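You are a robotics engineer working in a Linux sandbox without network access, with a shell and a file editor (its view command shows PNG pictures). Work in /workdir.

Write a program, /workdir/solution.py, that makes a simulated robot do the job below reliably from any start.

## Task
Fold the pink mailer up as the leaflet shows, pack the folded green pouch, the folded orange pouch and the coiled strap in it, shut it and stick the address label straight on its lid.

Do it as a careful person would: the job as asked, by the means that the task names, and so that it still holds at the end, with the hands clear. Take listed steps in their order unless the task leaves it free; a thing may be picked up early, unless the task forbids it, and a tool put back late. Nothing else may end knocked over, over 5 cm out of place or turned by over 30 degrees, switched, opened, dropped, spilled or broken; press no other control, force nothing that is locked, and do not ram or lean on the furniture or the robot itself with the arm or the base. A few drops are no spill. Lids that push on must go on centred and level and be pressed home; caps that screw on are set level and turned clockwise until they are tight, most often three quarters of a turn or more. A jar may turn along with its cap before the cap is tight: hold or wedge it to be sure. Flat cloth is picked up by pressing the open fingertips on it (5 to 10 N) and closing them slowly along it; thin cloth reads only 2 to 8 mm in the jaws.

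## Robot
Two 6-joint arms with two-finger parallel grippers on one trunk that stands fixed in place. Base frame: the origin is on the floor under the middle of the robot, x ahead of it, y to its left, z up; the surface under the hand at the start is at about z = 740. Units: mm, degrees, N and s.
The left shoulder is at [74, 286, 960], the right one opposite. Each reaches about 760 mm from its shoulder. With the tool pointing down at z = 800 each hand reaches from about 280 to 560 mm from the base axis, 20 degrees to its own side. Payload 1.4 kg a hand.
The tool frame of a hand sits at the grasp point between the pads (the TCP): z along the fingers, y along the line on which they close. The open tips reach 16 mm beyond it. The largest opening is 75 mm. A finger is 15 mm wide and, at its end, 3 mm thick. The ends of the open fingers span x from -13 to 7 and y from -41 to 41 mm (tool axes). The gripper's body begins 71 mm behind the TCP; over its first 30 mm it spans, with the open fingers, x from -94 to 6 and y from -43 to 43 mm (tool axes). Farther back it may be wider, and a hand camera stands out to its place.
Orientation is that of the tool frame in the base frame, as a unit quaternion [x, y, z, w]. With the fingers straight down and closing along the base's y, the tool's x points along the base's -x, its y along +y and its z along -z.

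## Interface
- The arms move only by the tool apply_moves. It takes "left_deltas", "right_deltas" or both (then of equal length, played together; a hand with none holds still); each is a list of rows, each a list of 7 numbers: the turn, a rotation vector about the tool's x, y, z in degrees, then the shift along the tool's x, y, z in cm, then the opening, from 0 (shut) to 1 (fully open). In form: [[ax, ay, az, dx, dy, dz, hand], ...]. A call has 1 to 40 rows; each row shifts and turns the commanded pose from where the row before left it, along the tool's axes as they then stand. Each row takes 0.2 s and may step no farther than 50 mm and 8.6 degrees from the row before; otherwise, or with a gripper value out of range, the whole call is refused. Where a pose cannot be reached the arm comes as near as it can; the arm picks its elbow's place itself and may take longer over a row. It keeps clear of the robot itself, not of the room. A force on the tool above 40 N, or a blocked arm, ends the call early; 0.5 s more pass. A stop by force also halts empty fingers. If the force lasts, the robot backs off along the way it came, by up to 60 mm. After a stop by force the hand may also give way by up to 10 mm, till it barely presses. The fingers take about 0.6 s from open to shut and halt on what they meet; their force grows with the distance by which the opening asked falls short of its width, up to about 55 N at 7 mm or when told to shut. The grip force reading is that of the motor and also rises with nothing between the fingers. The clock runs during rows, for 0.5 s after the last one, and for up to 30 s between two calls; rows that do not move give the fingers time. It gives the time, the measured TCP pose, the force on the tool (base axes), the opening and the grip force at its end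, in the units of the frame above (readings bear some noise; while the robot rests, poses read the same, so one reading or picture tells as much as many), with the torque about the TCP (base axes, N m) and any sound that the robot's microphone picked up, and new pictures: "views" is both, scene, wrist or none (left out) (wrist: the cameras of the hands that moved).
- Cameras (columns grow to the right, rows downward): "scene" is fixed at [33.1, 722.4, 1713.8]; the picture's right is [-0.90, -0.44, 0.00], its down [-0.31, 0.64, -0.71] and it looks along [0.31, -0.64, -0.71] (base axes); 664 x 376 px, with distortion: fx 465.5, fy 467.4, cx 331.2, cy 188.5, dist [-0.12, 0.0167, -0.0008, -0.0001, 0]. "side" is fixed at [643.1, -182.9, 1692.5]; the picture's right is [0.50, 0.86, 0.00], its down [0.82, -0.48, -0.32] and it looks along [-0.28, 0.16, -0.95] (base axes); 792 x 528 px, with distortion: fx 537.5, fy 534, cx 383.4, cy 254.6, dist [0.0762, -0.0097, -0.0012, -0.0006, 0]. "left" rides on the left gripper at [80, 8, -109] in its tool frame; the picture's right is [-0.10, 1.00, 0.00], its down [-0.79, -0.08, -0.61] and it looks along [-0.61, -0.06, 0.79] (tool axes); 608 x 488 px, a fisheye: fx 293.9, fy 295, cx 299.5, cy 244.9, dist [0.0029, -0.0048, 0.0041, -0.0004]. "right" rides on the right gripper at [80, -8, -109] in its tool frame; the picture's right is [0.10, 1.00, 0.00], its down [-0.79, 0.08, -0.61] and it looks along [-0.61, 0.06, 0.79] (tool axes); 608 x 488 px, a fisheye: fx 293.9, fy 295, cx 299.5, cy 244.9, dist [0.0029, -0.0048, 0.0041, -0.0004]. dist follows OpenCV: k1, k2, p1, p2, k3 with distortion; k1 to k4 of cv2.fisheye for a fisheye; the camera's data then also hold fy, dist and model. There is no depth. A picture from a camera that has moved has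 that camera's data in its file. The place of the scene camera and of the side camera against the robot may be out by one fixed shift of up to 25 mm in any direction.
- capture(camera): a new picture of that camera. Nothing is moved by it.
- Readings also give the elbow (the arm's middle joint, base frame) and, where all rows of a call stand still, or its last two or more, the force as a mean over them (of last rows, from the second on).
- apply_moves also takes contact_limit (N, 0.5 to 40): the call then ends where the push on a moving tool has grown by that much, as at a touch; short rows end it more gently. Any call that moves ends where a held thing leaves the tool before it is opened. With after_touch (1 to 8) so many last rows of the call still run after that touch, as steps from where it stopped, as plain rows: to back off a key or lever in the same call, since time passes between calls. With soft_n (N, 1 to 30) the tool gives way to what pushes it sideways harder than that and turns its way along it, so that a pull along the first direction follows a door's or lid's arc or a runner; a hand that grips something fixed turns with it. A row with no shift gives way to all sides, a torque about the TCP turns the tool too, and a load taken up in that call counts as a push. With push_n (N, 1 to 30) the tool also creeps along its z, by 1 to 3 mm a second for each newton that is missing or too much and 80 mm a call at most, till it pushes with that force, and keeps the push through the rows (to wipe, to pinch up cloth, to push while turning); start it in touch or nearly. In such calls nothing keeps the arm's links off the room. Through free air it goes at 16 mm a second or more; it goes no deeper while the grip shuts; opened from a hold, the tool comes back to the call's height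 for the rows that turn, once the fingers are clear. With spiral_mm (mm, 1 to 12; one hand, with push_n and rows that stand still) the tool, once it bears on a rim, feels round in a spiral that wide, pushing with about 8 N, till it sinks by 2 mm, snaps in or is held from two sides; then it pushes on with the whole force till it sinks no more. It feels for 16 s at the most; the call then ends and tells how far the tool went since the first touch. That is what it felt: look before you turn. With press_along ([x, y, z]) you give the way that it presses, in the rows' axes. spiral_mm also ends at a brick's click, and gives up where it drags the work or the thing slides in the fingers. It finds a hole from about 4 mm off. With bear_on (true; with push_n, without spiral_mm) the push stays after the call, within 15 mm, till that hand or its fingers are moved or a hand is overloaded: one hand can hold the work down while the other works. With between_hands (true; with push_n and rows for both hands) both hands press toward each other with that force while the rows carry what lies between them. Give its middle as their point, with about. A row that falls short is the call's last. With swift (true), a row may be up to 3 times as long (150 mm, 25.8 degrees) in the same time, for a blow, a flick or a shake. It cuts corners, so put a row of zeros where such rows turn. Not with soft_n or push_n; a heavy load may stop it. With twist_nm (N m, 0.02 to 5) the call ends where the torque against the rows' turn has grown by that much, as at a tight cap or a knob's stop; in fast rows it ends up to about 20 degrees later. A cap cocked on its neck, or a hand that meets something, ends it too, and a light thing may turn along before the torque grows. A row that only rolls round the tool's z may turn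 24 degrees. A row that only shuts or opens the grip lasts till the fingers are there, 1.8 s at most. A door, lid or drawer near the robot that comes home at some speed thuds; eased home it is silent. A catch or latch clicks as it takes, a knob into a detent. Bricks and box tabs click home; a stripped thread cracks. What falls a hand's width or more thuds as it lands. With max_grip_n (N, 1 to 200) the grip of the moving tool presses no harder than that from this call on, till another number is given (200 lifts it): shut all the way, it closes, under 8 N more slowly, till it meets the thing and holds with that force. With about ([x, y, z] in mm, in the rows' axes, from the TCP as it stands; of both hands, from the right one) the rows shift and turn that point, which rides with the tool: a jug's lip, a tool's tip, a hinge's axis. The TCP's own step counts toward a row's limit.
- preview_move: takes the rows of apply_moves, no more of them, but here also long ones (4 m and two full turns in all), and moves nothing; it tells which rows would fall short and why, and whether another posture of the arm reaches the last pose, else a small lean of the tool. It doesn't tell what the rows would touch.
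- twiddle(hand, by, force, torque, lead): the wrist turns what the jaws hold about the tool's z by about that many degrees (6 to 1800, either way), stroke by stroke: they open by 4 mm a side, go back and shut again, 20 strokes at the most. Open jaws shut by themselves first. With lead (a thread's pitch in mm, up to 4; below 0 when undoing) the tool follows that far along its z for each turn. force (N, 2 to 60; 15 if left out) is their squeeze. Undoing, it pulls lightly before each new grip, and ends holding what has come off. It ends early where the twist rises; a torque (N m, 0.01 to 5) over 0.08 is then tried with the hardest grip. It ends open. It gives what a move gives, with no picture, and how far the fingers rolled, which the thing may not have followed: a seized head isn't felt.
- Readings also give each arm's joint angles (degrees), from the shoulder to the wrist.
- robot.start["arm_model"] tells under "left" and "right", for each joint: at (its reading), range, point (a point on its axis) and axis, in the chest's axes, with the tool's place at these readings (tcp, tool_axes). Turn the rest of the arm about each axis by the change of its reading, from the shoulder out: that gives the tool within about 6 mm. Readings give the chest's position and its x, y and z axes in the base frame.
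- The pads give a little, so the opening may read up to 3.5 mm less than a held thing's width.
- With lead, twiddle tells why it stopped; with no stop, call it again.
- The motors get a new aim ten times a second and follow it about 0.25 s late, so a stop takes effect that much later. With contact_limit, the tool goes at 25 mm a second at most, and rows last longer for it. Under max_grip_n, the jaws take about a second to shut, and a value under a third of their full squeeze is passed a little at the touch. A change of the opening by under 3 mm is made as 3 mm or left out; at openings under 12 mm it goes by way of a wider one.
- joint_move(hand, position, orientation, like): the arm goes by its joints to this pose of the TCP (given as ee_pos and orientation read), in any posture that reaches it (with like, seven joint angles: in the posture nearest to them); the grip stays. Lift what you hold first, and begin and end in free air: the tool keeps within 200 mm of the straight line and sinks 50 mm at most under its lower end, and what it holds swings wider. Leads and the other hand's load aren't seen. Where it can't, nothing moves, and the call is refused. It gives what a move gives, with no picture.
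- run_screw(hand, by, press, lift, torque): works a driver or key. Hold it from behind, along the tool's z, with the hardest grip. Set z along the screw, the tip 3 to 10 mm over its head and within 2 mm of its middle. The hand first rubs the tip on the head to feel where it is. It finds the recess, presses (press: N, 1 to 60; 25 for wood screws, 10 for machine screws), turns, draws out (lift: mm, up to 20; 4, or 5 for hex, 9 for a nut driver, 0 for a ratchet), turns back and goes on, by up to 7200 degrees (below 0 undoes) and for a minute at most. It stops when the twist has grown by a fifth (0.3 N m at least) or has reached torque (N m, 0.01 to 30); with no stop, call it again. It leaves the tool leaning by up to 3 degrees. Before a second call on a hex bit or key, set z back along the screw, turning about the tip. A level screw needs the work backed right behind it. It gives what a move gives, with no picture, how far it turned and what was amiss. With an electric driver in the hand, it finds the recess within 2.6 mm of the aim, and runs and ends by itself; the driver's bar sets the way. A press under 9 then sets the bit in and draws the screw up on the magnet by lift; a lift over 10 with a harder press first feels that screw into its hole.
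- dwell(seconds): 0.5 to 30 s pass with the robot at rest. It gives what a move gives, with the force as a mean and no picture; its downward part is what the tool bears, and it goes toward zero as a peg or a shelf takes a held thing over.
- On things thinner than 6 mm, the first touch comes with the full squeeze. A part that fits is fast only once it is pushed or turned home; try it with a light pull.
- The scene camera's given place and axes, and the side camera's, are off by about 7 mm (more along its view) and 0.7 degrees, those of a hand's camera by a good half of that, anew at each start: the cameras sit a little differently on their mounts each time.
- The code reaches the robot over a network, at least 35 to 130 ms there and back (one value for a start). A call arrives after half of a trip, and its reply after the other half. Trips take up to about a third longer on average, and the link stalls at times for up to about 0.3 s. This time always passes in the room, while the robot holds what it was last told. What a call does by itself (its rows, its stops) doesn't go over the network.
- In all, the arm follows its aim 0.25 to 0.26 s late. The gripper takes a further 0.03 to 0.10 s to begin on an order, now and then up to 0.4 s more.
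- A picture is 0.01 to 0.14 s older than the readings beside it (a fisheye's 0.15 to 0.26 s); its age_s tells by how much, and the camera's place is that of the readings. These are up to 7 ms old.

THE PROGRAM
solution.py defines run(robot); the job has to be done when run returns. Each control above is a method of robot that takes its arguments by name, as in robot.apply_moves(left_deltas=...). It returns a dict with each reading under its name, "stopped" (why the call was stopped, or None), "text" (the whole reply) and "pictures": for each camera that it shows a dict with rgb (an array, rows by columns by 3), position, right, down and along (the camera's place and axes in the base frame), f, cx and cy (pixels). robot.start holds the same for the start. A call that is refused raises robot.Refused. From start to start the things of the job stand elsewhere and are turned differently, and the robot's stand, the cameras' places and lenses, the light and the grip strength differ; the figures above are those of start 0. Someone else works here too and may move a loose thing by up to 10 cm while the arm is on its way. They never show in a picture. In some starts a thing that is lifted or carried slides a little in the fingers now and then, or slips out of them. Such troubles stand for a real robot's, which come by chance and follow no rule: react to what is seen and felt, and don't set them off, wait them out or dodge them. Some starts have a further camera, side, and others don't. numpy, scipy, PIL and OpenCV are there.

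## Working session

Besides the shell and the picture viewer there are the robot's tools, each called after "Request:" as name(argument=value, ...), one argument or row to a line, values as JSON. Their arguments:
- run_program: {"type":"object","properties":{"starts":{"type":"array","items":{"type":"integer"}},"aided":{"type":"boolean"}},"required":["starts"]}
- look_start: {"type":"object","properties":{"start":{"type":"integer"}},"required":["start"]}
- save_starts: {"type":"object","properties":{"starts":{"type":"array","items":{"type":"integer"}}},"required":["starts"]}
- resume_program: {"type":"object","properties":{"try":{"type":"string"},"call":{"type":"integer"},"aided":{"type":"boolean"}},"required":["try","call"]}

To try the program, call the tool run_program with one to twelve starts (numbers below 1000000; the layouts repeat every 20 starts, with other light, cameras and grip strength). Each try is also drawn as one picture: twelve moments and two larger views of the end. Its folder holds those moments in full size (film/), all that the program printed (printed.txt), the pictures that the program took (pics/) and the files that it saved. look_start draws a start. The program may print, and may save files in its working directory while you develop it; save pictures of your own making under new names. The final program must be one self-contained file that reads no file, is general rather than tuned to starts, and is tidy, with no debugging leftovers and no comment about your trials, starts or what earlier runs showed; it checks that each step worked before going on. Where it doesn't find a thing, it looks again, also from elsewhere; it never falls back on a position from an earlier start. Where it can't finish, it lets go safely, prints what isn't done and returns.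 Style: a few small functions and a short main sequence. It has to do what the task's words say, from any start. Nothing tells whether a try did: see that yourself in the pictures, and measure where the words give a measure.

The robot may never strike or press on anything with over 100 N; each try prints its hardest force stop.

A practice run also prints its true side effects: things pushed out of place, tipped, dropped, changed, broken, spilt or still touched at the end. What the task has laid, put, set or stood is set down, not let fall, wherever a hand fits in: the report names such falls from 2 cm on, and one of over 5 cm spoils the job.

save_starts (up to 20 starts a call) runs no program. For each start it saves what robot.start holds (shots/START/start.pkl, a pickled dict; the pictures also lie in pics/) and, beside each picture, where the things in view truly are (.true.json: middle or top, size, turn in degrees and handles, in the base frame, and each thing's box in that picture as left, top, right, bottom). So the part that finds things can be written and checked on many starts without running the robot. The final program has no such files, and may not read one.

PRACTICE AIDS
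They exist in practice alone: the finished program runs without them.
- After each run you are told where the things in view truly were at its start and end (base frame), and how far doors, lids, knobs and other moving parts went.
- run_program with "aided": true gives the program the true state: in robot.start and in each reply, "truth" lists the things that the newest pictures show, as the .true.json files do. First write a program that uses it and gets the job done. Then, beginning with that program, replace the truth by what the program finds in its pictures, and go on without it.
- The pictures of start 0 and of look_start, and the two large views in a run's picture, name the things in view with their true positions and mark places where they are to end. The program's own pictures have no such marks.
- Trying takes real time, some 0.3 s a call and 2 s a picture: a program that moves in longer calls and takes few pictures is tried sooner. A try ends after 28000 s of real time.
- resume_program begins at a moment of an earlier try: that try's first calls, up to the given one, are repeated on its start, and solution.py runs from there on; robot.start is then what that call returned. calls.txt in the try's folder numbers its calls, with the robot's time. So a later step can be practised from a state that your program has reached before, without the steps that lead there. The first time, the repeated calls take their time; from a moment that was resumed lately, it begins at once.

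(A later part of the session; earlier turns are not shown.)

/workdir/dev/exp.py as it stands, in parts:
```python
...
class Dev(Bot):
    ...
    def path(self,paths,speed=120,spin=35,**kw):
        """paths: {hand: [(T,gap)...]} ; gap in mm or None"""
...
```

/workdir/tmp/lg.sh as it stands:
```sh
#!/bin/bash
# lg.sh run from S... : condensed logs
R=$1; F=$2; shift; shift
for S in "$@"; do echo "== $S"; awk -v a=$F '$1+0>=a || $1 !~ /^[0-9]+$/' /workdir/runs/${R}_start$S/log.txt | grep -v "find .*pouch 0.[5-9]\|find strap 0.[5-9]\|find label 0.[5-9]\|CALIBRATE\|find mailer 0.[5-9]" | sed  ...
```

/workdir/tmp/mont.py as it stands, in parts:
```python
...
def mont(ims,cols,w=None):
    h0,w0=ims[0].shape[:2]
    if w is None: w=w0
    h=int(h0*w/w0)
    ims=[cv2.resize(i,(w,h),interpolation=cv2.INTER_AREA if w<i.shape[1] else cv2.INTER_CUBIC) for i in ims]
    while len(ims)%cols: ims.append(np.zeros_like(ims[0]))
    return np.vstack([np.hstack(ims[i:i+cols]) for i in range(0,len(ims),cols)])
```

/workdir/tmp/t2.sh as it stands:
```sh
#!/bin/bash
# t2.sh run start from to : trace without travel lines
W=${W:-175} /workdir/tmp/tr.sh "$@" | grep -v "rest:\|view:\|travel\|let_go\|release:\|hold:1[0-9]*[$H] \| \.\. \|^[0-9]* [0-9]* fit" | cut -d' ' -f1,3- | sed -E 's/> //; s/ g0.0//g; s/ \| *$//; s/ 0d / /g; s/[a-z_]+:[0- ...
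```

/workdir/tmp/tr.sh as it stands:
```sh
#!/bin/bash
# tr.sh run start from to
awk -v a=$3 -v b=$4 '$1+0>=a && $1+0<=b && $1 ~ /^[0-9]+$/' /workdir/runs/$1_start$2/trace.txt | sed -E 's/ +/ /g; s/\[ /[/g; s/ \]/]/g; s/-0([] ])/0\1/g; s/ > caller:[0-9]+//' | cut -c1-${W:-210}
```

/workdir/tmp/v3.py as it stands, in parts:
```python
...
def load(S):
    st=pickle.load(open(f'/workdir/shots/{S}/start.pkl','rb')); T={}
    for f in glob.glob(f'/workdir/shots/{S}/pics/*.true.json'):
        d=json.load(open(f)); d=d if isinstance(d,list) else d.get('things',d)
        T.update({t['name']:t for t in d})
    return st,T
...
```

```bash
cd /workdir; W=190 bash tmp/lg.sh 105 590 85 | cut -c1-200
```

```text
== 85
595 1058 look (415,-106,-93) err(16,-11,-2) lid=87 tuck=90
595 1058 STICK_LABEL
608 1084 .. label_in_hand:2061 ['right hand out of reach (row 6: the arm would meet the other arm; short by 15.0 mm and 0.0 degrees)']
610 1086 .. label_in_hand:2061 ['right hand out of reach (row 1: the arm would meet the other arm; short by 16.0 mm and 0.0 degrees)']
612 1087 .. view:788>wait:781 ['right hand out of reach (row 1: the arm would meet the other arm; short by 16.0 mm and 0.0 degrees)']
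614 1089 .. view:788>wait:781 ['right hand out of reach (row 1: the arm would meet the other arm; short by 16.0 mm and 0.0 degrees)']
616 1090 find label 0.35 (378,-127,-99) err(28,-59,4)
634 1133 look (413,-107,-94) err(17,-12,-3) Rwing=90[95]
641 1139 look (413,-106,-94) err(16,-12,-3) lid=87[91]
641 1139 END cpu 19 (413,-106,-94) err(16,-12,-3)
```

```bash
cd /workdir; W=220 bash tmp/t2.sh 105 85 596 630; ls runs/105_start85/pics | tail -20; grep -h "find label" runs/105_start*/printed.txt runs/099_start*/printed.txt | cut -c1-160 | awk '$1>500'
```

```text
598 find label 0.73 (404,272,-103) err(15,9,-2)
600 take_label:2048 | l [-390 -82 81] e[-2 1 -1] F[1 1 1] g23.7
601 take_label:2049 | l [-386 -62 75] e[-1 -2 0] F[0 0 1] g23.7
602 take_label:2050 | l [-387 -55 84] e[-3 6 9] 2d F[-1 -1 3] g0.3
603 take_label:2051 | l [-386 -67 114] e[-1 -1 -1] F[1 0 -3] g0.3
604 take_label:2052 | l [-386 -67 149] e[-1 0 -1] F[-1 1 -1] g0.3
607 stick_label:2082 | l [16 -13 128] e[-3 2 3] 13d F[-2 -1 1] g0.2
608 .. label_in_hand:2061 ['right hand out of reach, approached as far as the arm can: row 6 (row 6: the arm would meet the other arm; short by 15.0 mm and 0.0 degrees)']
608 label_in_hand:2061 | r [35 61 174] e[16 1 -1] F[2 -2 -1] g74.9
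610 .. label_in_hand:2061 ['right hand out of reach, approached as far as the arm can: row 1 (row 1: the arm would meet the other arm; short by 16.0 mm and 0.0 degrees)']
610 label_in_hand:2061 | r [35 61 174] e[16 1 0] F[0 -1 -1] g74.9
616 find label 0.35 (378,-127,-99) err(28,-59,4)
617 label_in_hand:2064 | r [170 60 173] e[0 0 -2] F[-1 1 0] g74.9
619 stick_label:2086 | l [14 -18 114] e[-4 3 6] 20d F[0 0 1] g0.2
620 stick_label:2087 | l [18 -26 85] e[-1 8 17] 21d F[-1 0 2] g0.2 | tuck=99 lid=78 box=(427, -92, -91, 0)
621 stick_label:2089 | r [25 27 74] e[0 2 4] 1d F[1 2 3] | tuck=98 lid=80
622 stick_label:2090 | r [26 25 66] e[1 0 5] F[0 1 8] | lid=91 tuck=92 box=(425, -92, -91, 0)
623 stick_label:2091 | l [17 -55 74] e[-6 3 2] 23d F[-1 -1 1] g11.5
624 stick_label:2092 | l [18 -53 126] e[-4 -2 1] 23d F[-2 -1 0] g11.5
626 stick_label:2095 | r [3 29 66] e[3 -1 5] 1d F[0 -1 7] | tuck=91 box=(426, -90, -91, 0)
627 stick_label:2095 | r [34 31 66] e[-4 1 5] 1d F[-1 0 10] | tuck=90 box=(426, -91, -91, 0)
628 stick_label:2095 | r [21 1 65] e[2 1 4] 1d F[0 4 8]
629 stick_label:2095 | r [3 -28 64] e[3 2 3] 1d F[2 -1 10] | box=(426, -90, -91, 0)
630 stick_label:2095 | r [39 -31 63] e[1 -1 2] F[0 -2 10]
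598_right.json
598_right.png
614_right.json
614_right.png
628_left.json
628_left.png
640_right.json
640_right.png
651_right.json
651_right.png
654_left.json
654_left.png
673_right.json
673_right.png
692_right.json
692_right.png
696_right.json
696_right.png
699_right.json
699_right.png
```

```bash
cd /workdir; cat src/c_job.py
```

```text
# ---------------------------------------------------------------- moving and looking

def wrench(T, force, point=TIP):
    """A force at a point of the hand, as force and torque about the tool."""
    return np.r_[force, np.cross(T[:3, :3] @ point / 1000, force)]


def unloaded(way):
    return way._replace(load=NO_LOAD)


def raised(way, height):
    return way._replace(pose=pose(p=height * Z) @ way.pose, load=NO_LOAD)


def withdrawn(way, distance):
    return way._replace(pose=way.pose @ pose(p=-distance * Z), load=NO_LOAD)


class Job:
    """The robot, and all that is known about the things on the table."""

    def __init__(self, robot):
        self.robot, self.reading = robot, robot.start
        self.arms = {s: Arm(robot.start, s) for s in (RIGHT, LEFT)}
        self.box, self.angles, self.spans, self.fixed = None, dict(FLAT), dict(SPANS), set()
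        self.sightings, self.views, self.things = [], [], {}
        self.done, self.clicks = set(), 0
        self.table = self.stations = None

    def call(self, control, **arguments):
        try:
            reply = getattr(self.robot, control)(**arguments)
        except self.robot.Refused as refusal:
            raise Trouble(f"{control} was refused: {refusal}")
        self.reading = {**self.reading, **reply}
        self.clicks += sum(line.count("click") for line in reply["text"].split("\n") if line.startswith("heard"))
        for arm in self.arms.values():
            rough = np.array(self.reading[arm.name + "_joint angles"])[JOINTS]
            arm.joints = arm.inverse(read_pose(self.reading, arm.name), rough)[0]
        return reply

    def gap(self, s):
        return self.reading[self.arms[s].name + "_finger_gap"]

    def tip(self, s):
        """Where the fingertips are in the mailer's frame, mirrored for the left hand."""
        return place(inv(self.box) @ self.arms[s].true_pose(), TIP) * (s, 1, 1)

    def behind(self, s):
        """From where the fingertips should be to where they are, in the same axes."""
        return self.tip(s) - place(inv(self.box) @ self.arms[s].goal.pose, TIP) * (s, 1, 1)

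    def lag(self, s):
        return np.linalg.norm(self.behind(s))

    def way(self, s, point, along, camera=NEAR, gap=0, force=(0, 0, 0), pad=None, depth=0, share=1, frame=None):
        """A way point with the fingertips at a point; with pad, the one fingertip on that side."""
        frame, mirror = self.box if frame is None else frame, np.array([s, 1.0, 1.0])
        R, tip = aim(mirror * along, mirror * camera), TIP - depth * Z
        if pad is not None:
            tip = tip + Y * gap / 2 * np.sign(R[:, 1] @ (mirror * pad))
        T = frame @ pose(R, mirror * point - R @ tip)
        return Way(T, gap, wrench(T, frame[:3, :3] @ (mirror * force), tip * (1, share, 1)))

    def move(self, routes, speed=150, spin=38, **options):
        """Take one or both hands through their way points."""
        aims, joints = [], {s: self.arms[s].joints for s in routes}
        for ways in zip(*routes.values()):
            legs = {s: (self.arms[s].goal, way) for s, way in zip(routes, ways)}
            count = int(np.ceil(max(max(*np.divide(apart(a.pose, b.pose), (speed / 5, spin / 5)),
                                        np.linalg.norm(b.load[:3] - a.load[:3]) / 3, 0.5) for a, b in legs.values()) - 1e-6))
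            for t in np.arange(1, count + 1) / count:
                aims.append({})
                for s, (a, b) in legs.items():
                    arm = self.arms[s]
                    arm.goal = Way(blend(a.pose, b.pose, t), a.gap + (b.gap - a.gap) * t, a.load + (b.load - a.load) * t)
                    joints[s] = arm.joints_for(arm.goal, joints[s])
                    aims[-1][s] = arm.nearest(joints[s]), arm.goal.gap
        self.play(aims, options)

    def bridge(self, aims):
        """Put aims in between wherever one row cannot get from one to the next."""
        last, rows = {s: arm.command for s, arm in self.arms.items()}, []
        for aimed in aims:
            count = int(max(np.divide(apart(last[s], T), (48, 8.4)).max() for s, (T, _) in aimed.items())) + 1
            rows += [{s: (blend(last[s], T, k / count), gap) for s, (T, gap) in aimed.items()} for k in range(1, count + 1)]
            last.update({s: T for s, (T, _) in aimed.items()})
        return rows

    def play(self, aims, options):
        """Send the aims as rows; go on after a harmless stop or a row that fell short."""
        hitches = 0
        while aims:
            aims, rows = self.bridge(aims), {}
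            for aimed in aims[:40]:
                for s, (T, gap) in aimed.items():
                    arm = self.arms[s]
                    step, arm.command, arm.gap = inv(arm.command) @ T, T, gap
                    row = [*rotvec(step[:3, :3]), *step[:3, 3] / 10, np.clip(gap / 75, 0, 1)]
                    rows.setdefault(arm.name + "_deltas", []).append([float(x) for x in row])
            reply = self.call("apply_moves", **rows, **options)
            fault = re.search(r"(?:stopped in|out of reach[^\n]*?) row (\d+)", reply["text"])
            if not fault and not reply["stopped"]:
                aims = aims[40:]
                continue
            wanted = {s: (arm.command, arm.gap) for s, arm in self.arms.items()}
            for s, arm in self.arms.items():
                if reply["stopped"]:
                    arm.command, arm.astray = read_pose(self.reading, arm.name), True
                elif s in aims[0] and not self.take_bearings(arm):
                    short = f"{arm.name} hand out of reach" in reply["text"]
                    arm.command, arm.astray = read_pose(self.reading, arm.name) if short else aims[int(fault.group(1)) - 1][s][0], True
            hitches += 1
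            if not fault or hitches > 6 or reply["stopped"] and "left the tool" not in reply["stopped"]:
                raise Trouble(reply["stopped"] or "a pose is out of reach")
            row = int(fault.group(1)) - 1 if reply["stopped"] else int(fault.group(1)) + hitches - 1
            aims = [{**wanted, **aimed} if reply["stopped"] else aimed for aimed in aims[row:] or aims[-1:] * (hitches < 2)]

    def take_bearings(self, arm):
        """Make the measured pose the commanded one, if the robot allows it."""
        measured = read_pose(self.reading, arm.name)
        try:
            self.call("joint_move", hand=arm.name, position=list(self.reading[arm.name + "_ee_pos"]),
                      orientation=list(self.reading[arm.name + "_orientation"]),
                      like=list(self.reading[arm.name + "_joint angles"]))
        except Trouble:
            return False
        arm.command, arm.astray = measured, False
        return True

    def go(self, s, *ways, **options):
        self.move({s: ways}, **options)

    def travel(self, s, way, **options):
        """Go to a way point in free air, turning the way that the joints can follow."""
        arm = self.arms[s]
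        start, end = arm.inverse(arm.goal.pose, arm.joints)[0], arm.inverse(way.pose)[0]
        between = [pose(arm.forward(start + (end - start) * t)[0][:3, :3], blend(arm.goal.pose, way.pose, t)[:3, 3])
                   for t in ((1 / 3, 2 / 3) if apart(arm.goal.pose, way.pose)[1] > 60 else ())]
        self.go(s, *[Way(T, way.gap, NO_LOAD) for T in between], way, speed=220, spin=41, **options)
        if (arm.astray or apart(arm.true_pose(), way.pose)[0] > 30) and self.take_bearings(arm):
            self.go(s, way)

    def push(self, s, ways, speed=50, share=1.0, spin=35):
        """Move one hand while the other, which holds the mailer down, takes up the sideways push."""
        holder = self.arms[-s].goal

        def counter(way):
            side = -share * way.load[:2]
            side = side * min(1, 6 / (np.linalg.norm(side) + 1e-6))
            return holder._replace(load=wrench(holder.pose, np.r_[side, holder.load[2]]))

        self.move({s: ways, -s: [counter(way) for way in ways]}, speed, spin)

    def catch_up(self, sides, axes, within):
        """Push a little harder till the fingertips have made up, along these axes, what friction held them back."""
        for _ in range(4):
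            lags = {s: axes * (place(self.arms[s].goal.pose, TIP) - place(self.arms[s].true_pose(), TIP)) for s in sides}
            if max(np.linalg.norm(lag) for lag in lags.values()) < within:
                return
            goals = {s: self.arms[s].goal for s in sides}
            self.move({s: [goal._replace(load=goal.load + wrench(goal.pose, 1.4 * lags[s] / max(np.linalg.norm(lags[s]), within + 3)))] * 2
                       for s, goal in goals.items()})

    def wait(self, seconds, s=RIGHT):
        self.go(s, *[self.arms[s].goal] * int(seconds * 5))

    def view(self, s):
        """A picture from a hand's camera, once the arm has come to rest."""
        arm, other = self.arms[s], self.arms[-s]
        for _ in range(8):
            before = arm.true_pose()
            self.wait(0.2, s)
            if np.divide(apart(before, arm.true_pose()), (1.2, 0.25)).max() < 1:
                break
        picture = self.call("capture", camera=arm.name)["pictures"][arm.name]
        return View(picture, arm.true_pose() @ arm.camera, arm.solids(self.gap(s))[2:-2] + other.solids(self.gap(-s)))

    def fixed_views(self):
        solids = [part for s, arm in self.arms.items() for part in arm.solids(self.gap(s))]
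        pictures = [self.call("capture", camera=name)["pictures"][name]
                    for name in ("scene", "side") if name in self.robot.start["pictures"]]
        return [View(picture, camera_pose(picture), solids) for picture in pictures]

    def rest_way(self, s):
        """Beside the mailer, out of the other hand's way, with the camera on it."""
        x, y = self.box[:2, 3]
        v, z, leaning, gap = (-25, 190, 40, 75) if "tray" in self.done else (max(min(0, 310 - x), -70), 140, 35, 0)
        along = slant(leaning, np.degrees(np.arctan2(20 - v, 170)))
        return self.way(s, (175, v, z), along, -along * (1, 1, 0), gap, frame=flat(x, y, -90))

    def rest(self, s):
        way = self.rest_way(s)
        distance, angle = apart(self.arms[s].goal.pose, way.pose)
        if distance > 25 or angle > 10:
            self.travel(s, way, max_grip_n=200)

    def look(self, s, unsure=None):
        """From the hand's place of rest, measure where the mailer is and how far its creases are folded."""
        unsure = unsure or {}
        wider = {n: (a - 30, a + 30) for n, a in self.angles.items() if a and n not in self.fixed}
        for side, steps, swing in ((s, ((8, 2), (3, 1)), unsure), (s, ((28, 4), (12, 1), (5, 1)), {**wider, **unsure}),
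                                   (-s, ((28, 4), (12, 1), (5, 1)), {**wider, **unsure})):
            if side != s and self.arms[side].goal.load.any():
                break
            self.rest(side)
            view, swing = self.view(side), {n: np.clip(span, *self.spans[n]) for n, span in swing.items()}
            box, angles = search_mailer(view, self.box, self.angles, swing, steps)
            loose = [n for n in CREASES if (angles[n] or n in swing) and n not in self.fixed]
            _, box, angles, count, share = fit_outline(view, box, angles, loose, (1.0, 0.25), 20.0, (10, 6, 4, 3))
            if count > 50 and share > 0.6:
                self.box, self.angles = box, {n: np.clip(a, *swing.get(n, self.spans[n])) for n, a in angles.items()}
                return
        raise Trouble("the mailer is not seen clearly")

    def let_go(self):
        """Unload both hands, free what they pinch and draw them back from the work."""
        for s, arm in self.arms.items():
            arm.goal = Way(arm.true_pose(), arm.gap, NO_LOAD)
        for s, arm in sorted(self.arms.items(), key=lambda item: -item[1].goal.pose[2, 3]):
            self.take_bearings(arm)
            if self.box is None or apart(arm.goal.pose, self.rest_way(s).pose)[0] < 30:
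                continue
            loose = arm.goal._replace(gap=min(75, self.gap(s) + 12) if self.gap(s) > 1.5 else 0)
            self.go(s, loose, loose, loose, withdrawn(loose, 50), speed=60, max_grip_n=200)
            u, v, z = self.tip(s)
            self.go(s, raised(arm.goal, max(0, 125 - z)), speed=80)
            if v > 35 and u < 190:
                self.go(s, arm.goal._replace(pose=pose(p=s * (190 - u) * self.box[:3, 0]) @ arm.goal.pose), speed=80)
            self.rest(s)


def until(job, what, done, step, *arguments, tries=3):
    """Do a step till it has worked; after trouble, let go and look anew."""
    for _ in range(tries):
        if done():
            return
        try:
            step(job, *arguments)
        except Trouble as trouble:
            print(f"{what}: {trouble}")
            job.let_go()
            job.look(RIGHT, {n: (a - 60, a + 60) for n, a in job.angles.items() if a and n not in job.fixed})
    if not done():
        raise Trouble(f"could not {what}")


# ---------------------------------------------------------------- getting to know the table

def park(job, s):
    job.travel(s, job.way(s, (400, 0, 210), -Z, gap=75, frame=flat(310, 0, -90)))


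def viewpoints(job, s, count):
    """Varied way points from which the camera sees the flat blank behind the open fingers."""
    arm, random, ways = job.arms[s], np.random.default_rng(len(job.sightings)), []
    sight = unit(TIP - arm.mount[:3, 3])
    for roll in np.linspace(95, -25, count):
        for attempt in range(200):
            target = place(job.box, (random.uniform(-70, 70), random.uniform(0, 150), 0))
            bearing = np.degrees(np.arctan2(*(target - arm.points[0])[1::-1]))
            R = (rot(Z, bearing) @ rot(Y, random.uniform(-45, 8)) @ rot(X, random.uniform(-30, 30))
                 @ rot(Z, s * (roll + random.uniform(-1, 1) * attempt / 2)) @ np.diag([-1.0, 1, -1]))
            ray = R @ sight
            tip = target - ray * random.uniform(95, 170) / max(-ray[2], 0.01)
            way = Way(pose(R, tip - R @ TIP), 75, NO_LOAD)
            hand = place(way.pose, np.vstack(hand_parts(75)))
            if ray[2] < -0.5 and hand[:, 0].max() < 560 and (s * hand[:, 1]).max() < 270 and arm.reaches(way):
                ways.append(way)
                break
    return ways


def solve_errors(job, sightings):
    """Both arms' errors and the blank's places that explain the sightings best; also how far each is off."""
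    arms, size = list(job.arms.values()), len(ERROR_MEAN)
    places = {key: box for _, _, _, key, box in sightings}
    torques = [job.arms[s].weight_torques(q) for s, q, *_ in sightings]

    def errors(x):
        own = dict(zip(job.arms, x[:2 * size].reshape(2, -1)))
        boxes = {key: box @ flat(*d, 0) for (key, box), d in zip(places.items(), x[2 * size:].reshape(-1, 3))}
        misses = [inv(boxes[key] @ eye @ inv(job.arms[s].camera)) @ job.arms[s].true_pose(q, own[s], torque)
                  for (s, q, eye, key, _), torque in zip(sightings, torques)]
        return np.concatenate([np.r_[miss[:3, 3], 4 * rotvec(miss[:3, :3])] for miss in misses])

    prior = np.r_[ERROR_MEAN, ERROR_MEAN, np.zeros(3 * len(places))]
    sigma = np.r_[ERROR_SIGMA, ERROR_SIGMA, np.full(3 * len(places), 50.0)]
    x = prior
    for tolerance in (50, 10, 4):
        x, left = regress(errors, x, prior, sigma, tolerance)
    for arm, own in zip(arms, x[:2 * size].reshape(2, -1)):
        arm.errors = own
        arm.goal = arm.goal._replace(pose=arm.true_pose())
    job.box = list(places.values())[-1] @ flat(*x[-3:], 0)
    return np.abs(left).reshape(-1, 6).max(1)


def calibrate(job):
    """Learn the arms' errors from pictures of the flat blank, which has to lie still meanwhile."""
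    for _ in range(3):
        sightings, views, key = [], [], job.reading["time_s"]
        for s, count in ((RIGHT, 5), (LEFT, 5), (RIGHT, 1)):
            park(job, -s)
            for way in viewpoints(job, s, count):
                job.travel(s, way)
                view = job.view(s)
                box, _ = search_mailer(view, job.box, FLAT, {}, ((30, 4), (14, 1), (6, 1)))
                eye, box, _, agree, share = fit_outline(view, box, FLAT, [], (15.0, 4.0), 0.01, (28, 20, 12, 8, 5, 4))
                if agree > 60 and share > 0.75:
                    job.box = box
                    sightings.append((s, job.arms[s].joints, inv(box) @ eye, key, box))
                    views.append(view)
        if min(sum(s == side for s, *_ in sightings) for side in job.arms) < 3:
            continue
        job.views = job.views[-20:] + list(zip(views, sightings))
        for s, arm in job.arms.items():
            arm.camera = find_mount(arm, [view for view, sighting in job.views if sighting[0] == s])
        if solve_errors(job, job.sightings + sightings)[-len(sightings):].max() < 6:
            job.sightings += sightings
            for view, (s, q, *_) in job.views:
                view.camera = job.arms[s].true_pose(q) @ job.arms[s].camera
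            return
    raise Trouble("could not measure the blank")


def overview(job, s, offsets, x=400):
    """Pictures of the table from high up on the hand's own side."""
    views = []
    for u in offsets:
        job.travel(s, job.way(s, (u, 0, 230), lean(np.interp(u, (20, 220), (16, 0)), 12), (0.85, -0.5, 0), gap=75, frame=flat(x, 0, -90)), max_grip_n=200)
        views.append(job.view(s))
    return views


def locate(job, name, views=()):
    """Find a thing anywhere on the table: in these views, else in new ones from elsewhere."""
    s = LEFT if name == "label" else RIGHT
    for more in (lambda: views, lambda: overview(job, s, (240, 420), 440), job.fixed_views, lambda: overview(job, s, (560, 330), 340)):
        seen = more()
        score, where = find_exactly(name, seen, flat(450, -300 * s, 0), 400) if seen else (0, None)
        if score > 0.4:
            job.things[name] = where
            return
    raise Trouble(f"could not find the {name}")


def survey(job):
    """Find the blank, calibrate on it, then find the other things and the free part of the table."""
    views = [View(picture, camera_pose(picture)) for picture in job.robot.start["pictures"].values()]
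    for s in sorted(job.arms, key=lambda s: s * job.arms[s].goal.pose[1, 3]):
        park(job, s)
    score, job.box = find("mailer", views + job.fixed_views(), flat(380, 0, 0), 320, 8)
    if score < 0.25:
        score, job.box = find("mailer", overview(job, RIGHT, (100, 300)), flat(380, 0, 0), 320, 8)
    if score < 0.25:
        raise Trouble("could not find the mailer")
    calibrate(job)
    seen = {}
    for s, offsets in ((RIGHT, (20, 220, 420, 600)), (LEFT, (200, 400))):
        seen[s] = overview(job, s, offsets)
        park(job, s)
    for name in (*ITEMS, "label"):
        locate(job, name, seen[LEFT if name == "label" else RIGHT])
    job.table = Table(seen[RIGHT] + seen[LEFT] + [view for view, _ in job.views], job.box, job.things)
```

```bash
cd /workdir; cat tmp/m.py | head -40; python tmp/m.py 105 85 598 614 628 640 2>&1 | tail -3; sed -n 1,20p runs/105_start85/calls.txt | head -5; grep -n capture runs/105_start85/calls.txt | tail -8
```

```text
# m.py run start call... : montage of saved views
import sys,glob,cv2; sys.path.insert(0,'/workdir/tmp'); from mont import mont
ims=[]
a=sys.argv[1:]
for x in a[2:]:
    S=a[1]
    if ':' in x: S,x=x.split(':')
    c,_,t=x.partition('_')
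    f=sorted(glob.glob(f'/workdir/runs/{a[0]}_start{S}/v{int(c):03d}_{t}*.jpg'))[0]; ims.append(cv2.imread(f))
cv2.imwrite('/workdir/tmp/o.png',mont(ims,min(3,len(ims)) if len(ims)!=4 else 2,520))
    f=sorted(glob.glob(f'/workdir/runs/{a[0]}_start{S}/v{int(c):03d}_{t}*.jpg'))[0]; ims.append(cv2.imread(f))
      ~~~~~~~~~~~~~~~~~~~~~~~~~~~~~~~~~~~~~~~~~~~~~~~~~~~~~~~~~~~~~~~~~~~~~~~~~~^^^
IndexError: list index out of range
1 1.6 s apply_moves
2 4.1 s apply_moves
3 4.2 s capture
4 4.4 s capture
5 5.4 s apply_moves
572:572 1019.1 s capture
584:584 1039.3 s capture
595:595 1057.8 s capture
598:598 1062.0 s capture
616:616 1090.2 s capture
634:634 1133.5 s capture
638:638 1136.9 s capture
641:641 1139.4 s capture
```

```bash
cd /workdir; cat src/b_vision.py
```

```text
# ---------------------------------------------------------------- seeing

def project(picture, points):
    """Pixels of points given in the camera's frame."""
    x, y, z = np.moveaxis(points, -1, 0)
    k = picture["dist"]
    if picture.get("model") == "fisheye":
        r = np.hypot(x, y) + 1e-9
        t = np.arctan2(r, z)
        t2 = np.minimum(t * t, 2.2)
        scale = t * (1 + t2 * (k[0] + t2 * (k[1] + t2 * (k[2] + t2 * k[3])))) / r
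        u, v = x * scale, y * scale
    else:
        a, b = x / np.maximum(z, 1), y / np.maximum(z, 1)
        r2 = np.minimum(a * a + b * b, 2)
        scale = 1 + r2 * (k[0] + r2 * (k[1] + r2 * k[4]))
        u = a * scale + 2 * k[2] * a * b + k[3] * (r2 + 2 * a * a)
        v = b * scale + k[2] * (r2 + 2 * b * b) + 2 * k[3] * a * b
    return np.stack([picture["f"] * u + picture["cx"], picture["fy"] * v + picture["cy"]], -1)


def sample(image, pixels):
    return cv2.remap(image, np.float32(pixels[..., 0]), np.float32(pixels[..., 1]), cv2.INTER_LINEAR)


class View:
    """A picture, its camera's pose, and the pixels that the arms leave clear."""

    def __init__(self, picture, camera, solids=()):
        self.picture, self.camera = picture, camera
        hidden = np.zeros(picture["rgb"].shape[:2], np.uint8)
        for solid in solids:
            a, b = np.triu_indices(len(solid), 1)
            points = place(inv(camera), np.linspace(solid[a], solid[b], 5).reshape(-1, 3))
            points = points[points[:, 2] > 0.1 * np.linalg.norm(points, axis=1)]
            if len(points) > 2:
                cv2.fillConvexPoly(hidden, cv2.convexHull(np.int32(project(picture, points))), 1)
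        if picture.get("model") == "fisheye":
            rows, columns = np.indices(hidden.shape)
            hidden[np.hypot(columns - picture["cx"], rows - picture["cy"]) > 1.07 * picture["f"]] = 1
        self.clear = 1 - cv2.dilate(hidden, np.ones((9, 9)))

    def pixels(self, points):
        return project(self.picture, place(inv(self.camera), points))

    def smooth(self):
        return cv2.GaussianBlur(np.float32(self.picture["rgb"]), (0, 0), 0.8)

    def magenta(self):
        """About linear in how much of a pixel the card covers, also where it is over-exposed."""
        rgb = self.smooth()
        return rgb @ np.float32([1, -2, 1]) + np.maximum(rgb[..., 1] - 170, 0)

    def colours(self):
        """Red against green, blue against green and brightness, all as logarithms."""
        red, green, blue = cv2.split(np.log(self.smooth() + 8))
        return red - green, blue - green, green

    def evidence(self, kind):
        """From -1 to 1 for each pixel, how much it looks like this kind of thing; 0 where it is hidden."""
        return np.clip(kind(*self.colours()), -1, 1) * self.clear

    def plan(self, image, plane, radius, step):
        """The image as it falls on a plane, as a square map with u along its columns."""
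        ticks = np.arange(-radius, radius + 0.1, step)
        u, v = np.meshgrid(ticks, ticks)
        return sample(np.float32(image), self.pixels(place(plane, np.dstack([u, v, 0 * u]))))

    def silhouette(self, box, angles, shrink=1):
        mask = np.zeros(self.clear[::shrink, ::shrink].shape, np.uint8)
        rims = panel_rims(angles)
        pixels = np.int32(self.pixels(place(box, np.vstack(rims))) * (16 / shrink))
        for outline in np.split(pixels, np.cumsum([len(r) for r in rims[:-1]])):
            cv2.fillPoly(mask, [outline], 1, shift=4)
        return mask


def pink(red, blue, light):
    """Pink card, but not its warmer glow on the table; over-exposed, it fades to white, which counts a little."""
    least = np.clip(0.17 - 0.3 * (light - 4.9), 0.05, 0.17)
    tint = np.minimum(red + blue - least, red - 0.75 * least) / 0.07
    usual = np.median(blue[tint >= min(1, tint.max())])
    white = np.minimum((red + light - 5.5) / 0.03, (red + blue + 0.005) / 0.08)
    return np.maximum(np.minimum(tint, (blue - usual + 0.18) / 0.07), np.minimum(white, 0.35))


def paper(red, blue, light):
    return np.minimum((light - 4.75) / 0.25, (0.17 - red - blue) / 0.07)


def cream(red, blue, light):
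    return np.minimum((light - 4.7) / 0.3, np.minimum(0.2 - red, np.interp(light, (5.25, 5.5), (-0.04, 0.08)) - blue) / 0.08)


def wood(red, blue, light):
    """The table top: the warmest colour that fills much of the picture."""
    warm = red - blue
    usual = np.percentile(warm[(light > 3.4) & (warm > 0.25)], 85)
    return np.minimum(warm - max(0.76 * usual, 0.42), 0.15 - red - blue) / 0.04


def green(red, blue, light):
    return np.minimum(-0.1 - red, 0.3 - blue) / 0.12


def orange(red, blue, light):
    """Warmer or brighter than the table top."""
    warm, bright = red - blue, red + light
    return np.minimum(warm - 0.6, warm - 1.05 + bright - np.median(bright[warm >= min(0.45, warm.max())])) / 0.25


def navy(red, blue, light):
    return (blue - 0.25) / 0.1


def slate(red, blue, light):
    return np.minimum(0.08 - red, 4.75 - light) / 0.1


# A thing's look: its patches as colour and polygons, their height, and the turns that differ.
Look = namedtuple("Look", "patches height turns")
ENDS = rectangle(-48, -12, -23, 23), rectangle(12, 48, -23, 23)
BAND = rectangle(-11, 11, -24, 24)
LOOKS = {
    "mailer": Look([(pink, [panel[3] for panel in PANELS.values()])], CARD, 360),
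    "green pouch": Look([(green, ENDS[:1]), (cream, [BAND]), (green, ENDS[1:])], 14, 180),
    "orange pouch": Look([(orange, ENDS[:1]), (cream, [BAND]), (pink, ENDS[1:])], 14, 360),
    "strap": Look([(navy, [[20 * polar(a) for a in range(0, 360, 20)]])], 12, 1),
    "label": Look([(paper, [rectangle(-30, 30, -40, 40)]), (slate, [rectangle(-58, 58, 42, 100)])], 75, 360),
}


def find(name, views, plane, radius, step, turns=None, patches=None):
    """The best place for a thing on a plane: a score up to 1 and its pose."""
    patches = LOOKS[name].patches[:patches]
    level = plane @ pose(p=(0, 0, LOOKS[name].height))
    size = int(max(np.linalg.norm(o, axis=1).max() for _, outlines in patches for o in outlines) / step) + 6
    reach = (int(radius / step) + size) * step
    seen = np.maximum(sum(view.plan(view.clear, level, reach, step) for view in views), 1)
    maps = {kind: sum(view.plan(view.evidence(kind), level, reach, step) for view in views) / seen for kind in dict(patches)}
    found = []
    for turn in np.arange(0, LOOKS[name].turns, 6) if turns is None else turns:
        scores = 0
        for kind, outlines in patches:
            inside = np.zeros((2 * size + 1,) * 2, np.uint8)
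            for outline in outlines:
                cv2.fillPoly(inside, [np.int32((np.array(outline) @ rot(Z, turn)[:2, :2].T / step + size) * 16)], 1, shift=4)
            around = cv2.dilate(inside, cv2.getStructuringElement(cv2.MORPH_ELLIPSE, (9, 9))) - inside
            template = np.float32(inside / inside.sum() - around / around.sum()) / (2 * len(patches))
            scores = scores + cv2.matchTemplate(maps[kind], template, cv2.TM_CCORR)
        _, score, _, spot = cv2.minMaxLoc(scores)
        found.append((score, *(np.array(spot) - int(radius / step)) * step, turn))
    score, u, v, turn = max(found)
    return score, plane @ flat(u, v, turn, 0)


def find_exactly(name, views, plane, radius):
    score, rough = find(name, views, plane, radius, 3 if radius < 200 else 4)
    turns = np.arange(-7, 7.1, 1) if LOOKS[name].turns > 1 else [0]
    return score, find(name, views, rough, 8, 1, turns, 1 if name == "label" else None)[1]


def find_edges(view, magenta, pixels, normals, radius):
    """Along each normal, how far out the pink ends, and whether it clearly does."""
    reach = np.arange(-radius - 3, radius + 3.1, 0.5)
    lines = pixels[:, None] + reach[:, None] * normals[:, None]
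    profile = sample(magenta[1], lines)
    seen = sample(np.float32(view.clear), lines) > 0.99
    drop = cv2.GaussianBlur(profile[:, :-6] - profile[:, 6:], (5, 1), 1) * seen[:, :-6] * seen[:, 6:]
    best = np.argmax(drop * (1 - 0.5 * (reach[3:-3] / (radius + 2)) ** 2), 1)
    offset = reach[3:-3][best]
    level = sample(magenta[0], pixels[:, None] + (offset[:, None] + np.arange(-3, 3.1, 0.5))[..., None] * normals[:, None])
    high, low = level[:, :2].mean(1, keepdims=True), level[:, -2:].mean(1, keepdims=True)
    offset = offset + (np.clip((level - low) / np.maximum(high - low, 1e-3), 0, 1).sum(1) - 6.5) / 2
    return offset, drop[np.arange(len(best)), best] > 0.7


def outline_points(view, box, angles):
    """The rim points that lie on the mailer's visible outline, with their outward normals in the picture."""
    frames, rims = panel_frames(angles), panel_rims(angles)
    points = place(box, np.vstack(rims))
    ahead = place(box, np.vstack([np.roll(r, -1, 0) for r in rims]))
    faces = np.vstack([np.tile((box @ frames[name])[:3, 2], (len(RIMS[name]), 1)) for name in PANELS])
    pixels = view.pixels(points)
    along = view.pixels(ahead) - pixels
    normals = along[:, ::-1] * (1, -1) / (np.linalg.norm(along, axis=1, keepdims=True) + 1e-9)
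    shape = np.float32(view.silhouette(box, angles))
    out, within = (sample(shape, pixels[:, None] + sign * np.array([[3.0], [6.0]]) * normals[:, None]).max(1) for sign in (1, -1))
    normals[within < out] *= -1
    bulge = np.abs(((view.pixels(points + faces * CARD / 2) - pixels) * normals).sum(1))
    clear = sample(np.float32(view.clear), pixels[:, None] + np.array([[-4.0], [4.0]]) * normals[:, None]).min(1) > 0.99
    chosen = np.flatnonzero((np.minimum(out, within) < 0.01) & clear & (np.linalg.norm(along, axis=1) > 1))
    return chosen, pixels[chosen], normals[chosen], bulge[chosen]


def fit_outline(view, box, angles, loose, camera_sigma, box_sigma, radii):
    """Fit camera, mailer and loose creases to the pink outline; also tell how many of its points agree."""
    magenta = view.magenta(), np.clip(pink(*view.colours()), -1, 1)
    sigma = np.r_[np.repeat(camera_sigma, 3), box_sigma, box_sigma, box_sigma / 2, [5.0] * len(loose)]
    x = prior = np.zeros(len(sigma))
    camera, agree, total = view.camera, 0, 1

    def state(x):
        return camera @ nudge(x), box @ flat(*x[6:9], 0), {**angles, **{n: angles[n] + d for n, d in zip(loose, x[9:])}}

    for radius in radii:
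        view.camera, *now = state(x)
        chosen, pixels, normals, bulge = outline_points(view, *now)
        if len(chosen) < 20:
            break
        offset, sharp = find_edges(view, magenta, pixels, normals, radius)
        target = (pixels * normals).sum(1) + offset - bulge

        def errors(x):
            eye, frame, folds = state(x)
            seen = project(view.picture, place(inv(eye) @ frame, np.vstack(panel_rims(folds))[chosen]))
            return ((seen * normals).sum(1) - target)[sharp] / 1.5

        x, left = regress(errors, x, prior, sigma, max(radius / 8, 0.7))
        agree, total = (np.abs(left) < 1.3).sum(), 0.4 * len(chosen) + 0.6 * sharp.sum()
    view.camera = camera
    return (*state(x), agree, agree / total)


def search_mailer(view, box, angles, unsure, steps):
    """Move the mailer and its unsure creases till its silhouette covers the pink best."""
    evidence = np.ascontiguousarray(view.evidence(pink)[::2, ::2])

    def cover(frame, folds):
        return float((evidence * view.silhouette(frame, folds, 2)).sum())

    def swing(folds):
        for name, (low, high) in unsure.items():
            trials = [{**folds, name: a} for a in (folds[name], *np.arange(low, high + 1, 5.0))]
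            folds = max(trials, key=lambda f: cover(box, f) - 0.5 * abs(f[name] - angles[name]))
        return folds

    folds = swing(angles)
    for step, count in steps:
        shifts = np.arange(-count, count + 1) * step
        trials = [box @ flat(u, v, turn, 0) for u in shifts for v in shifts for turn in (0, -step / 2, step / 2)]
        box = max(trials, key=lambda frame: cover(frame, folds))
    return box, swing(folds)


def finger_edges():
    """Points on the edges of the open fingertips, each with a second point on the edge and one inside."""
    edges = []
    for a, b, inside in (((7, 40.3, 15), (7, 44.1, -7), (7, 37.5, 0)), ((7, 38.1, 16), (7, 39.7, 16), (7, 38.5, 0)),
                         ((6, 37.5, 16), (-5, 37.5, 16), (7, 40.5, 0))):
        edges += [np.array([p, p + 0.01 * np.subtract(b, a), inside]) * (1, s, 1) for p in np.linspace(a, b, 8) for s in (1, -1)]
    return np.array(edges)


def find_mount(arm, views):
    """The hand camera's pose on the tool, from where the open fingers stand out against the pink card."""
    magenta, edges = np.mean([view.magenta() for view in views], 0), finger_edges()

    def seen(shift):
        point, ahead, inside = np.moveaxis(project(views[0].picture, place(inv(arm.mount), edges - shift)), 1, 0)
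        normals = (ahead - point)[:, ::-1] * (1, -1) / np.linalg.norm(ahead - point, axis=1, keepdims=True)
        return point, normals * np.sign(((point - inside) * normals).sum(1, keepdims=True))

    def profile(shift, reach):
        point, normals = seen(shift)
        return sample(magenta, point[:, None] + np.array(reach)[:, None] * normals[:, None])

    ticks = np.arange(-12, 12.1, 2)
    shift = max(np.array(block(ticks, ticks, ticks[::2])), key=lambda s: np.diff(profile(s, (-1.5, 1.5))).mean())
    for _ in range(5):
        point, normals = seen(shift)
        level = profile(shift, np.arange(-2.5, 2.6, 0.5))
        low, high = level[:, :2].mean(1, keepdims=True), level[:, -2:].mean(1, keepdims=True)
        offset = (5.5 - np.clip((level - low) / np.maximum(high - low, 1e-3), 0, 1).sum(1)) / 2
        shift = regress(lambda s: ((seen(s)[0] - point) * normals).sum(1) - offset, shift, 0, np.full(3, 6.0), 1.5)[0]
    return pose(p=shift) @ arm.mount
```

```bash
cd /workdir; ls runs/105_start85/v6*; python tmp/m.py 105 85 616 84:$(ls runs/105_start84/v*label* | tail -3 | head -2 | tail -1 | sed 's/.*\/v//; s/_.*//') 2>&1 | tail -1; for S in 80 84 85 87 90 91 93 97 98 99 83 86; do grep -h "find label" runs/105_start$S/printed.txt | tail -3 | cut -c1-80 | tr '\n' '|'; echo; done
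```

```text
runs/105_start85/v616_right.jpg
runs/105_start85/v616_right.pkl
runs/105_start85/v634_right.jpg
runs/105_start85/v634_right.pkl
runs/105_start85/v638_right.jpg
runs/105_start85/v638_right.pkl
runs/105_start85/v641_right.jpg
runs/105_start85/v641_right.pkl
ValueError: invalid literal for int() with base 10: ''











ls: cannot access 'runs/105_start84/v*label*': No such file or directory
```

```bash
cd /workdir; cat tmp/lg.sh; for S in 80 84 85 87 90 91 93 97 98 99 83 86; do echo -n "$S: "; W=200 bash tmp/lg.sh 105 500 $S | grep "find label\|other arm" | cut -c1-60 | tr '\n' '|'; echo; done; sed -n 1,140p src/devtail.py
```

```text
#!/bin/bash
# lg.sh run from S... : condensed logs
R=$1; F=$2; shift; shift
for S in "$@"; do echo "== $S"; awk -v a=$F '$1+0>=a || $1 !~ /^[0-9]+$/' /workdir/runs/${R}_start$S/log.txt | grep -v "find .*pouch 0.[5-9]\|find strap 0.[5-9]\|find label 0.[5-9]\|CALIBRATE\|find mailer 0.[5-9]" | sed -E 's/ +/ /g; s/ \(the readings are from after the stop\)//; s/; the commanded pose is now the measured one//; s/, approached as far as the arm can: row [0-9]+//; s/ \(1 is at the shoulder\)//; s/(solve \[[^]]*\]).*/\1/; s/^ //' | awk '{ if ($3 ~ /^[A-Z_]+$/ && $3!="END" && $3!="TROUBLE") {printf "%s", (p?"\n":""); p=1; printf "%s", $0} else if (p && $3=="look") {$1="";$2="";$3=""; print " ->" $0; p=0} else {if (p) print ""; p=0; print}} END{print ""}' | sed -E 's/ +/ /g' | cut -c1-${W:-200}; done
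80: 
84: 
85: 608 1084 .. label_in_hand:2061 ['right hand out of reach (ro|610 1086 .. label_in_hand:2061 ['right hand out of reach (ro|612 1087 .. view:788>wait:781 ['right hand out of reach (row|614 1089 .. view:788>wait:781 ['right hand out of reach (row|616 1090 find label 0.35 (378,-127,-99) err(28,-59,4)|
87: 
90: 
91: 
93: 
97: 
98: 
99: 
83: 
86: 
import functools, glob, os, pickle, sys, time, traceback, types

np.set_printoptions(precision=1, suppress=True, linewidth=250)
LOG, TRACE = open("log.txt", "w", buffering=1), open("trace.txt", "w", buffering=1)
D = types.SimpleNamespace(calls=0, truth={}, fresh={}, depth=0, job=None, stage=0, last={}, shown={})
FINE = True
Arm.astray, Job.spans = False, dict(SPANS)
TRUE_NAMES = {"green pouch": "folded green pouch", "orange pouch": "folded orange pouch", "strap": "coiled strap", "label": "address label", "mailer": "pink mailer"}


def log(*a):
    line = f"{D.calls:3d} {D.job.reading['time_s']:5.0f} " + " " * D.depth + " ".join(map(str, a))
    print(line, file=LOG); print(line, file=TRACE)


def tname(n):
    n = n.replace('pink mailer ', ''); s = 1 if n.startswith('right ') else -1 if n.startswith('left ') else 0
    if s:
        n = n.split(' ', 1)[1]
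        return ({'outer wall': 'outer', 'wall top': 'top', 'inner wall': 'inner', 'lid wing': 'wing'}.get(n, n), s)
    return {'front wall': 'front', 'back wall': 'back', 'tuck flap': 'tuck'}.get(n, n)


def short(k):
    if isinstance(k, tuple):
        return "RL"[k[1] < 0] + {'outer': 'out', 'inner': 'inn', 'front ear': 'fe', 'back ear': 'be'}.get(k[0], k[0])
    return k


def true_angles(T):
    return {tname(n): t['now'] for n, t in T.items() if 'now' in t and tname(n) in FLAT}


def true_frame(name):
    t = D.truth.get(TRUE_NAMES[name])
    return t and flat(*t['centre'][:2], t['yaw'])


def xyy(T):
    return f"({T[0,3]:.0f},{T[1,3]:.0f},{yaw_of(T):.0f})"


def state():
    job, A, fresh = D.job, true_angles(D.truth), true_angles(D.fresh)
    M = true_frame("mailer")
    text = xyy(job.box) + (" err" + xyy(inv(M) @ job.box) if M is not None else "")
    for k in CREASES:
        e, t = job.angles[k], fresh.get(k)
        now = (round(e / 3), None if t is None else round(t / 3))
        if (abs(e) > 1 or t and abs(t) > 1) and (D.shown.get(k) != now) and not (k in job.fixed and (t is None or abs(t - e) < 5)):
            text += f" {short(k)}={e:.0f}" + ("" if t is None or abs(t - e) < 3 else f"[{t:.0f}]")
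        D.shown[k] = now
    return text


def wrap(owner, name):
    def deco(f):
        old = owner[name] if isinstance(owner, dict) else getattr(owner, name)
        new = functools.wraps(old)(lambda *a, **k: f(old, *a, **k))
        owner.__setitem__(name, new) if isinstance(owner, dict) else setattr(owner, name, new)
    return deco


def caller():
    names = [f"{f.name}:{f.lineno}" for f in traceback.extract_stack() if f.name not in ("caller", "<lambda>", "_", "call", "play", "move", "go", "push", "step_log")]
    return ">".join(names[-2:]) if names[-1].split(":")[0] in ("travel", "wait", "hold", "release", "curl", "uncurl", "grab", "ungrab", "follow") else names[-1]


@wrap(Job, "call")
def _(old, job, control, **k):
    D.calls += 1
    try:
        r = old(job, control, **k)
    except Trouble:
        D.calls -= 1
        raise
    D.fresh = {t['name']: t for t in r.get('truth') or []}
    D.truth.update(D.fresh)
    extra = [l[:230] for l in r['text'].split('\n') if l and not l.startswith(('time_s', 'left_', 'right_', 'chest', 'left joints allow', 'right joints allow', 'stops so far'))]
    if extra and control == "apply_moves":
        log("..", caller(), extra)
    if control == "apply_moves" and job.box is not None:
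        text = f"{D.calls:3d} {r['time_s']:5.0f}      > {caller()}"
        for s, arm in job.arms.items():
            if arm.name + "_deltas" in k:
                T, G = inv(job.box) @ arm.true_pose(), inv(job.box) @ arm.goal.pose
                text += (f" | {arm.name[0]} {place(T, TIP).round()} e{(place(T, TIP) - place(G, TIP)).round()} {apart(T, G)[1]:.0f}d"
                         f" F{(job.box[:3, :3].T @ r[arm.name + '_ft_force']).round()} g{r[arm.name + '_finger_gap']}")
        now = {short(k): round(a, 1) if short(k)[1:] in ("top", "inn", "out") and FINE and ("roll" in caller() or "exper" in caller() or "seat" in caller() or "raise_" in caller()) else round(a) for k, a in true_angles(D.fresh).items()}
        m = D.fresh.get("pink mailer")
        if m:
            now["box"] = (round(m['centre'][0]), round(m['centre'][1]), round(m['yaw']), round(m['tilt']))
        text += " | " + " ".join(f"{k}={v}" for k, v in now.items() if D.last.get(k, 0) != v)
        D.last.update(now)
        print(text.replace(". ", " ").replace(".]", "]").replace("  ", " "), file=TRACE)
    return r


def keep(view, tag):
    job = D.job
    picture = {k: v for k, v in view.picture.items() if k != "rgb"}
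    cv2.imwrite(f"v{D.calls:03d}_{tag}.jpg", view.picture["rgb"][..., ::-1], [cv2.IMWRITE_JPEG_QUALITY, 95, cv2.IMWRITE_JPEG_SAMPLING_FACTOR, cv2.IMWRITE_JPEG_SAMPLING_FACTOR_444])
    pickle.dump(dict(picture=picture, camera=view.camera, clear=np.packbits(view.clear), box=job.box, angles=job.angles, fixed=job.fixed,
                     truth=D.truth, things=job.things, where=caller()), open(f"v{D.calls:03d}_{tag}.pkl", "wb"))


@wrap(Job, "view")
def _(old, job, s):
    view = old(job, s)
    keep(view, job.arms[s].name)
    return view


@wrap(Job, "look")
def _(old, job, *a, **k):
    old(job, *a, **k)
    log("look", state())


@wrap(Job, "let_go")
def _(old, job):
    for name, view in zip(("scene", "side"), job.fixed_views()):
        keep(view, name)
    old(job)


@wrap(globals(), "fit_outline")
def _(old, *a):
    out = old(*a)
    (log if out[4] < 0.7 or out[3] < 61 else lambda *a: print(*a, file=TRACE))("fit", out[3], round(out[4], 2), xyy(out[1]))
    return out


@wrap(globals(), "solve_errors")
def _(old, job, sightings):
    out = old(job, sightings)
    log("solve", out[-11:], state(), *[(arm.camera @ inv(arm.mount))[:3, 3] for arm in job.arms.values()])
    return out
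```

```bash
cd /workdir; cat > tmp/lab.py <<'EOF'
import sys,glob,pickle,re,cv2
sys.path.insert(0,'/workdir/tmp'); from mont import mont
ims=[]
for d in sorted(glob.glob(f'/workdir/runs/{sys.argv[1]}_start*')):
    log=open(d+'/log.txt').read().split('\n')
    L=[l for l in log if 'find label' in l and int(l.split()[0])>450]
    print(d.split('/')[-1],' | '.join(re.sub(' +',' ',l)[:60] for l in L))
    for f in sorted(glob.glob(d+'/v*_right.pkl')):
        if int(f.split('/v')[-1][:3])<450: continue
        p=pickle.load(open(f,'rb'))
        if 'label_in_hand' in p['where']:
            im=cv2.imread(f[:-3]+'jpg')[60:420,100:520].copy(); cv2.putText(im,d[-2:],(5,25),0,0.9,(0,0,255),2); ims.append(im)
cv2.imwrite('/workdir/tmp/o.png',mont(ims,4,400))
EOF
python tmp/lab.py 105
```

```text
105_start80 
105_start83 599 1009 find label 0.75 (631,455,-58) err(2,-8,-2) | 611 1031 find label 0.56 (380,-15,-96) err(4,-44,-2) | 632 1073 find label 0.93 (405,-13,-92) err(6,-8,-1)
105_start84 584 967 find label 0.77 (590,385,-117) err(7,15,-2) | 597 989 find label 0.76 (426,-24,-108) err(5,-39,-1) | 620 1035 find label 0.93 (456,-33,-107) err(9,2,0)
105_start85 598 1062 find label 0.73 (404,272,-103) err(15,9,-2) | 616 1090 find label 0.35 (378,-127,-99) err(28,-59,4) | 638 1137 find label 0.93 (417,-128,-100) err(18,-11,-1)
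105_start86 651 1108 find label 0.64 (533,389,-87) err(0,1,-1) | 663 1130 find label 0.78 (379,-14,-94) err(0,-45,-1) | 685 1173 find label 0.94 (419,-16,-92) err(2,-1,1)
105_start87 603 988 find label 0.82 (552,416,-106) err(-15,-18,2) | 615 1010 find label 0.73 (387,-16,-93) err(-14,-48,2) | 638 1054 find label 0.94 (426,-12,-92) err(-13,-6,3)
105_start90 587 1012 find label 0.79 (439,346,-123) err(5,-4,-1) | 599 1034 find label 0.63 (419,-76,-108) err(3,-48,-1) | 620 1079 find label 0.92 (449,-88,-106) err(8,-9,1)
105_start91 604 1036 find label 0.75 (615,348,-78) err(-12,-8,-0) | 616 1058 find label 0.69 (387,-42,-94) err(-4,-41,2) | 637 1100 find label 0.91 (417,-43,-92) err(-6,1,2)
105_start93 563 986 find label 0.77 (457,378,-90) err(-2,-10,-1) | 575 1009 find label 0.60 (379,-16,-93) err(-4,-47,0) | 597 1054 find label 0.92 (402,-25,-92) err(-0,-9,1)
105_start97 
105_start98 558 942 find label 0.78 (427,431,-70) err(21,21,-1) | 570 965 find label 0.60 (382,-21,-95) err(9,-27,-3) | 592 1008 find label 0.91 (404,-31,-93) err(12,10,-2)
105_start99 613 1075 find label 0.75 (508,345,-54) err(-3,-8,-0) | 625 1097 find label 0.64 (371,-17,-95) err(-2,-47,0) | 646 1140 find label 0.91 (398,-26,-93) err(2,-7,2)Traceback (most recent call last):
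  File "/workdir/tmp/lab.py", line 13, in <module>
    cv2.imwrite('/workdir/tmp/o.png',mont(ims,4,400))
                                     ~~~~^^^^^^^^^^^
  File "/workdir/tmp/mont.py", line 3, in mont
    h0,w0=ims[0].shape[:2]
          ~~~^^^
IndexError: list index out of range
```

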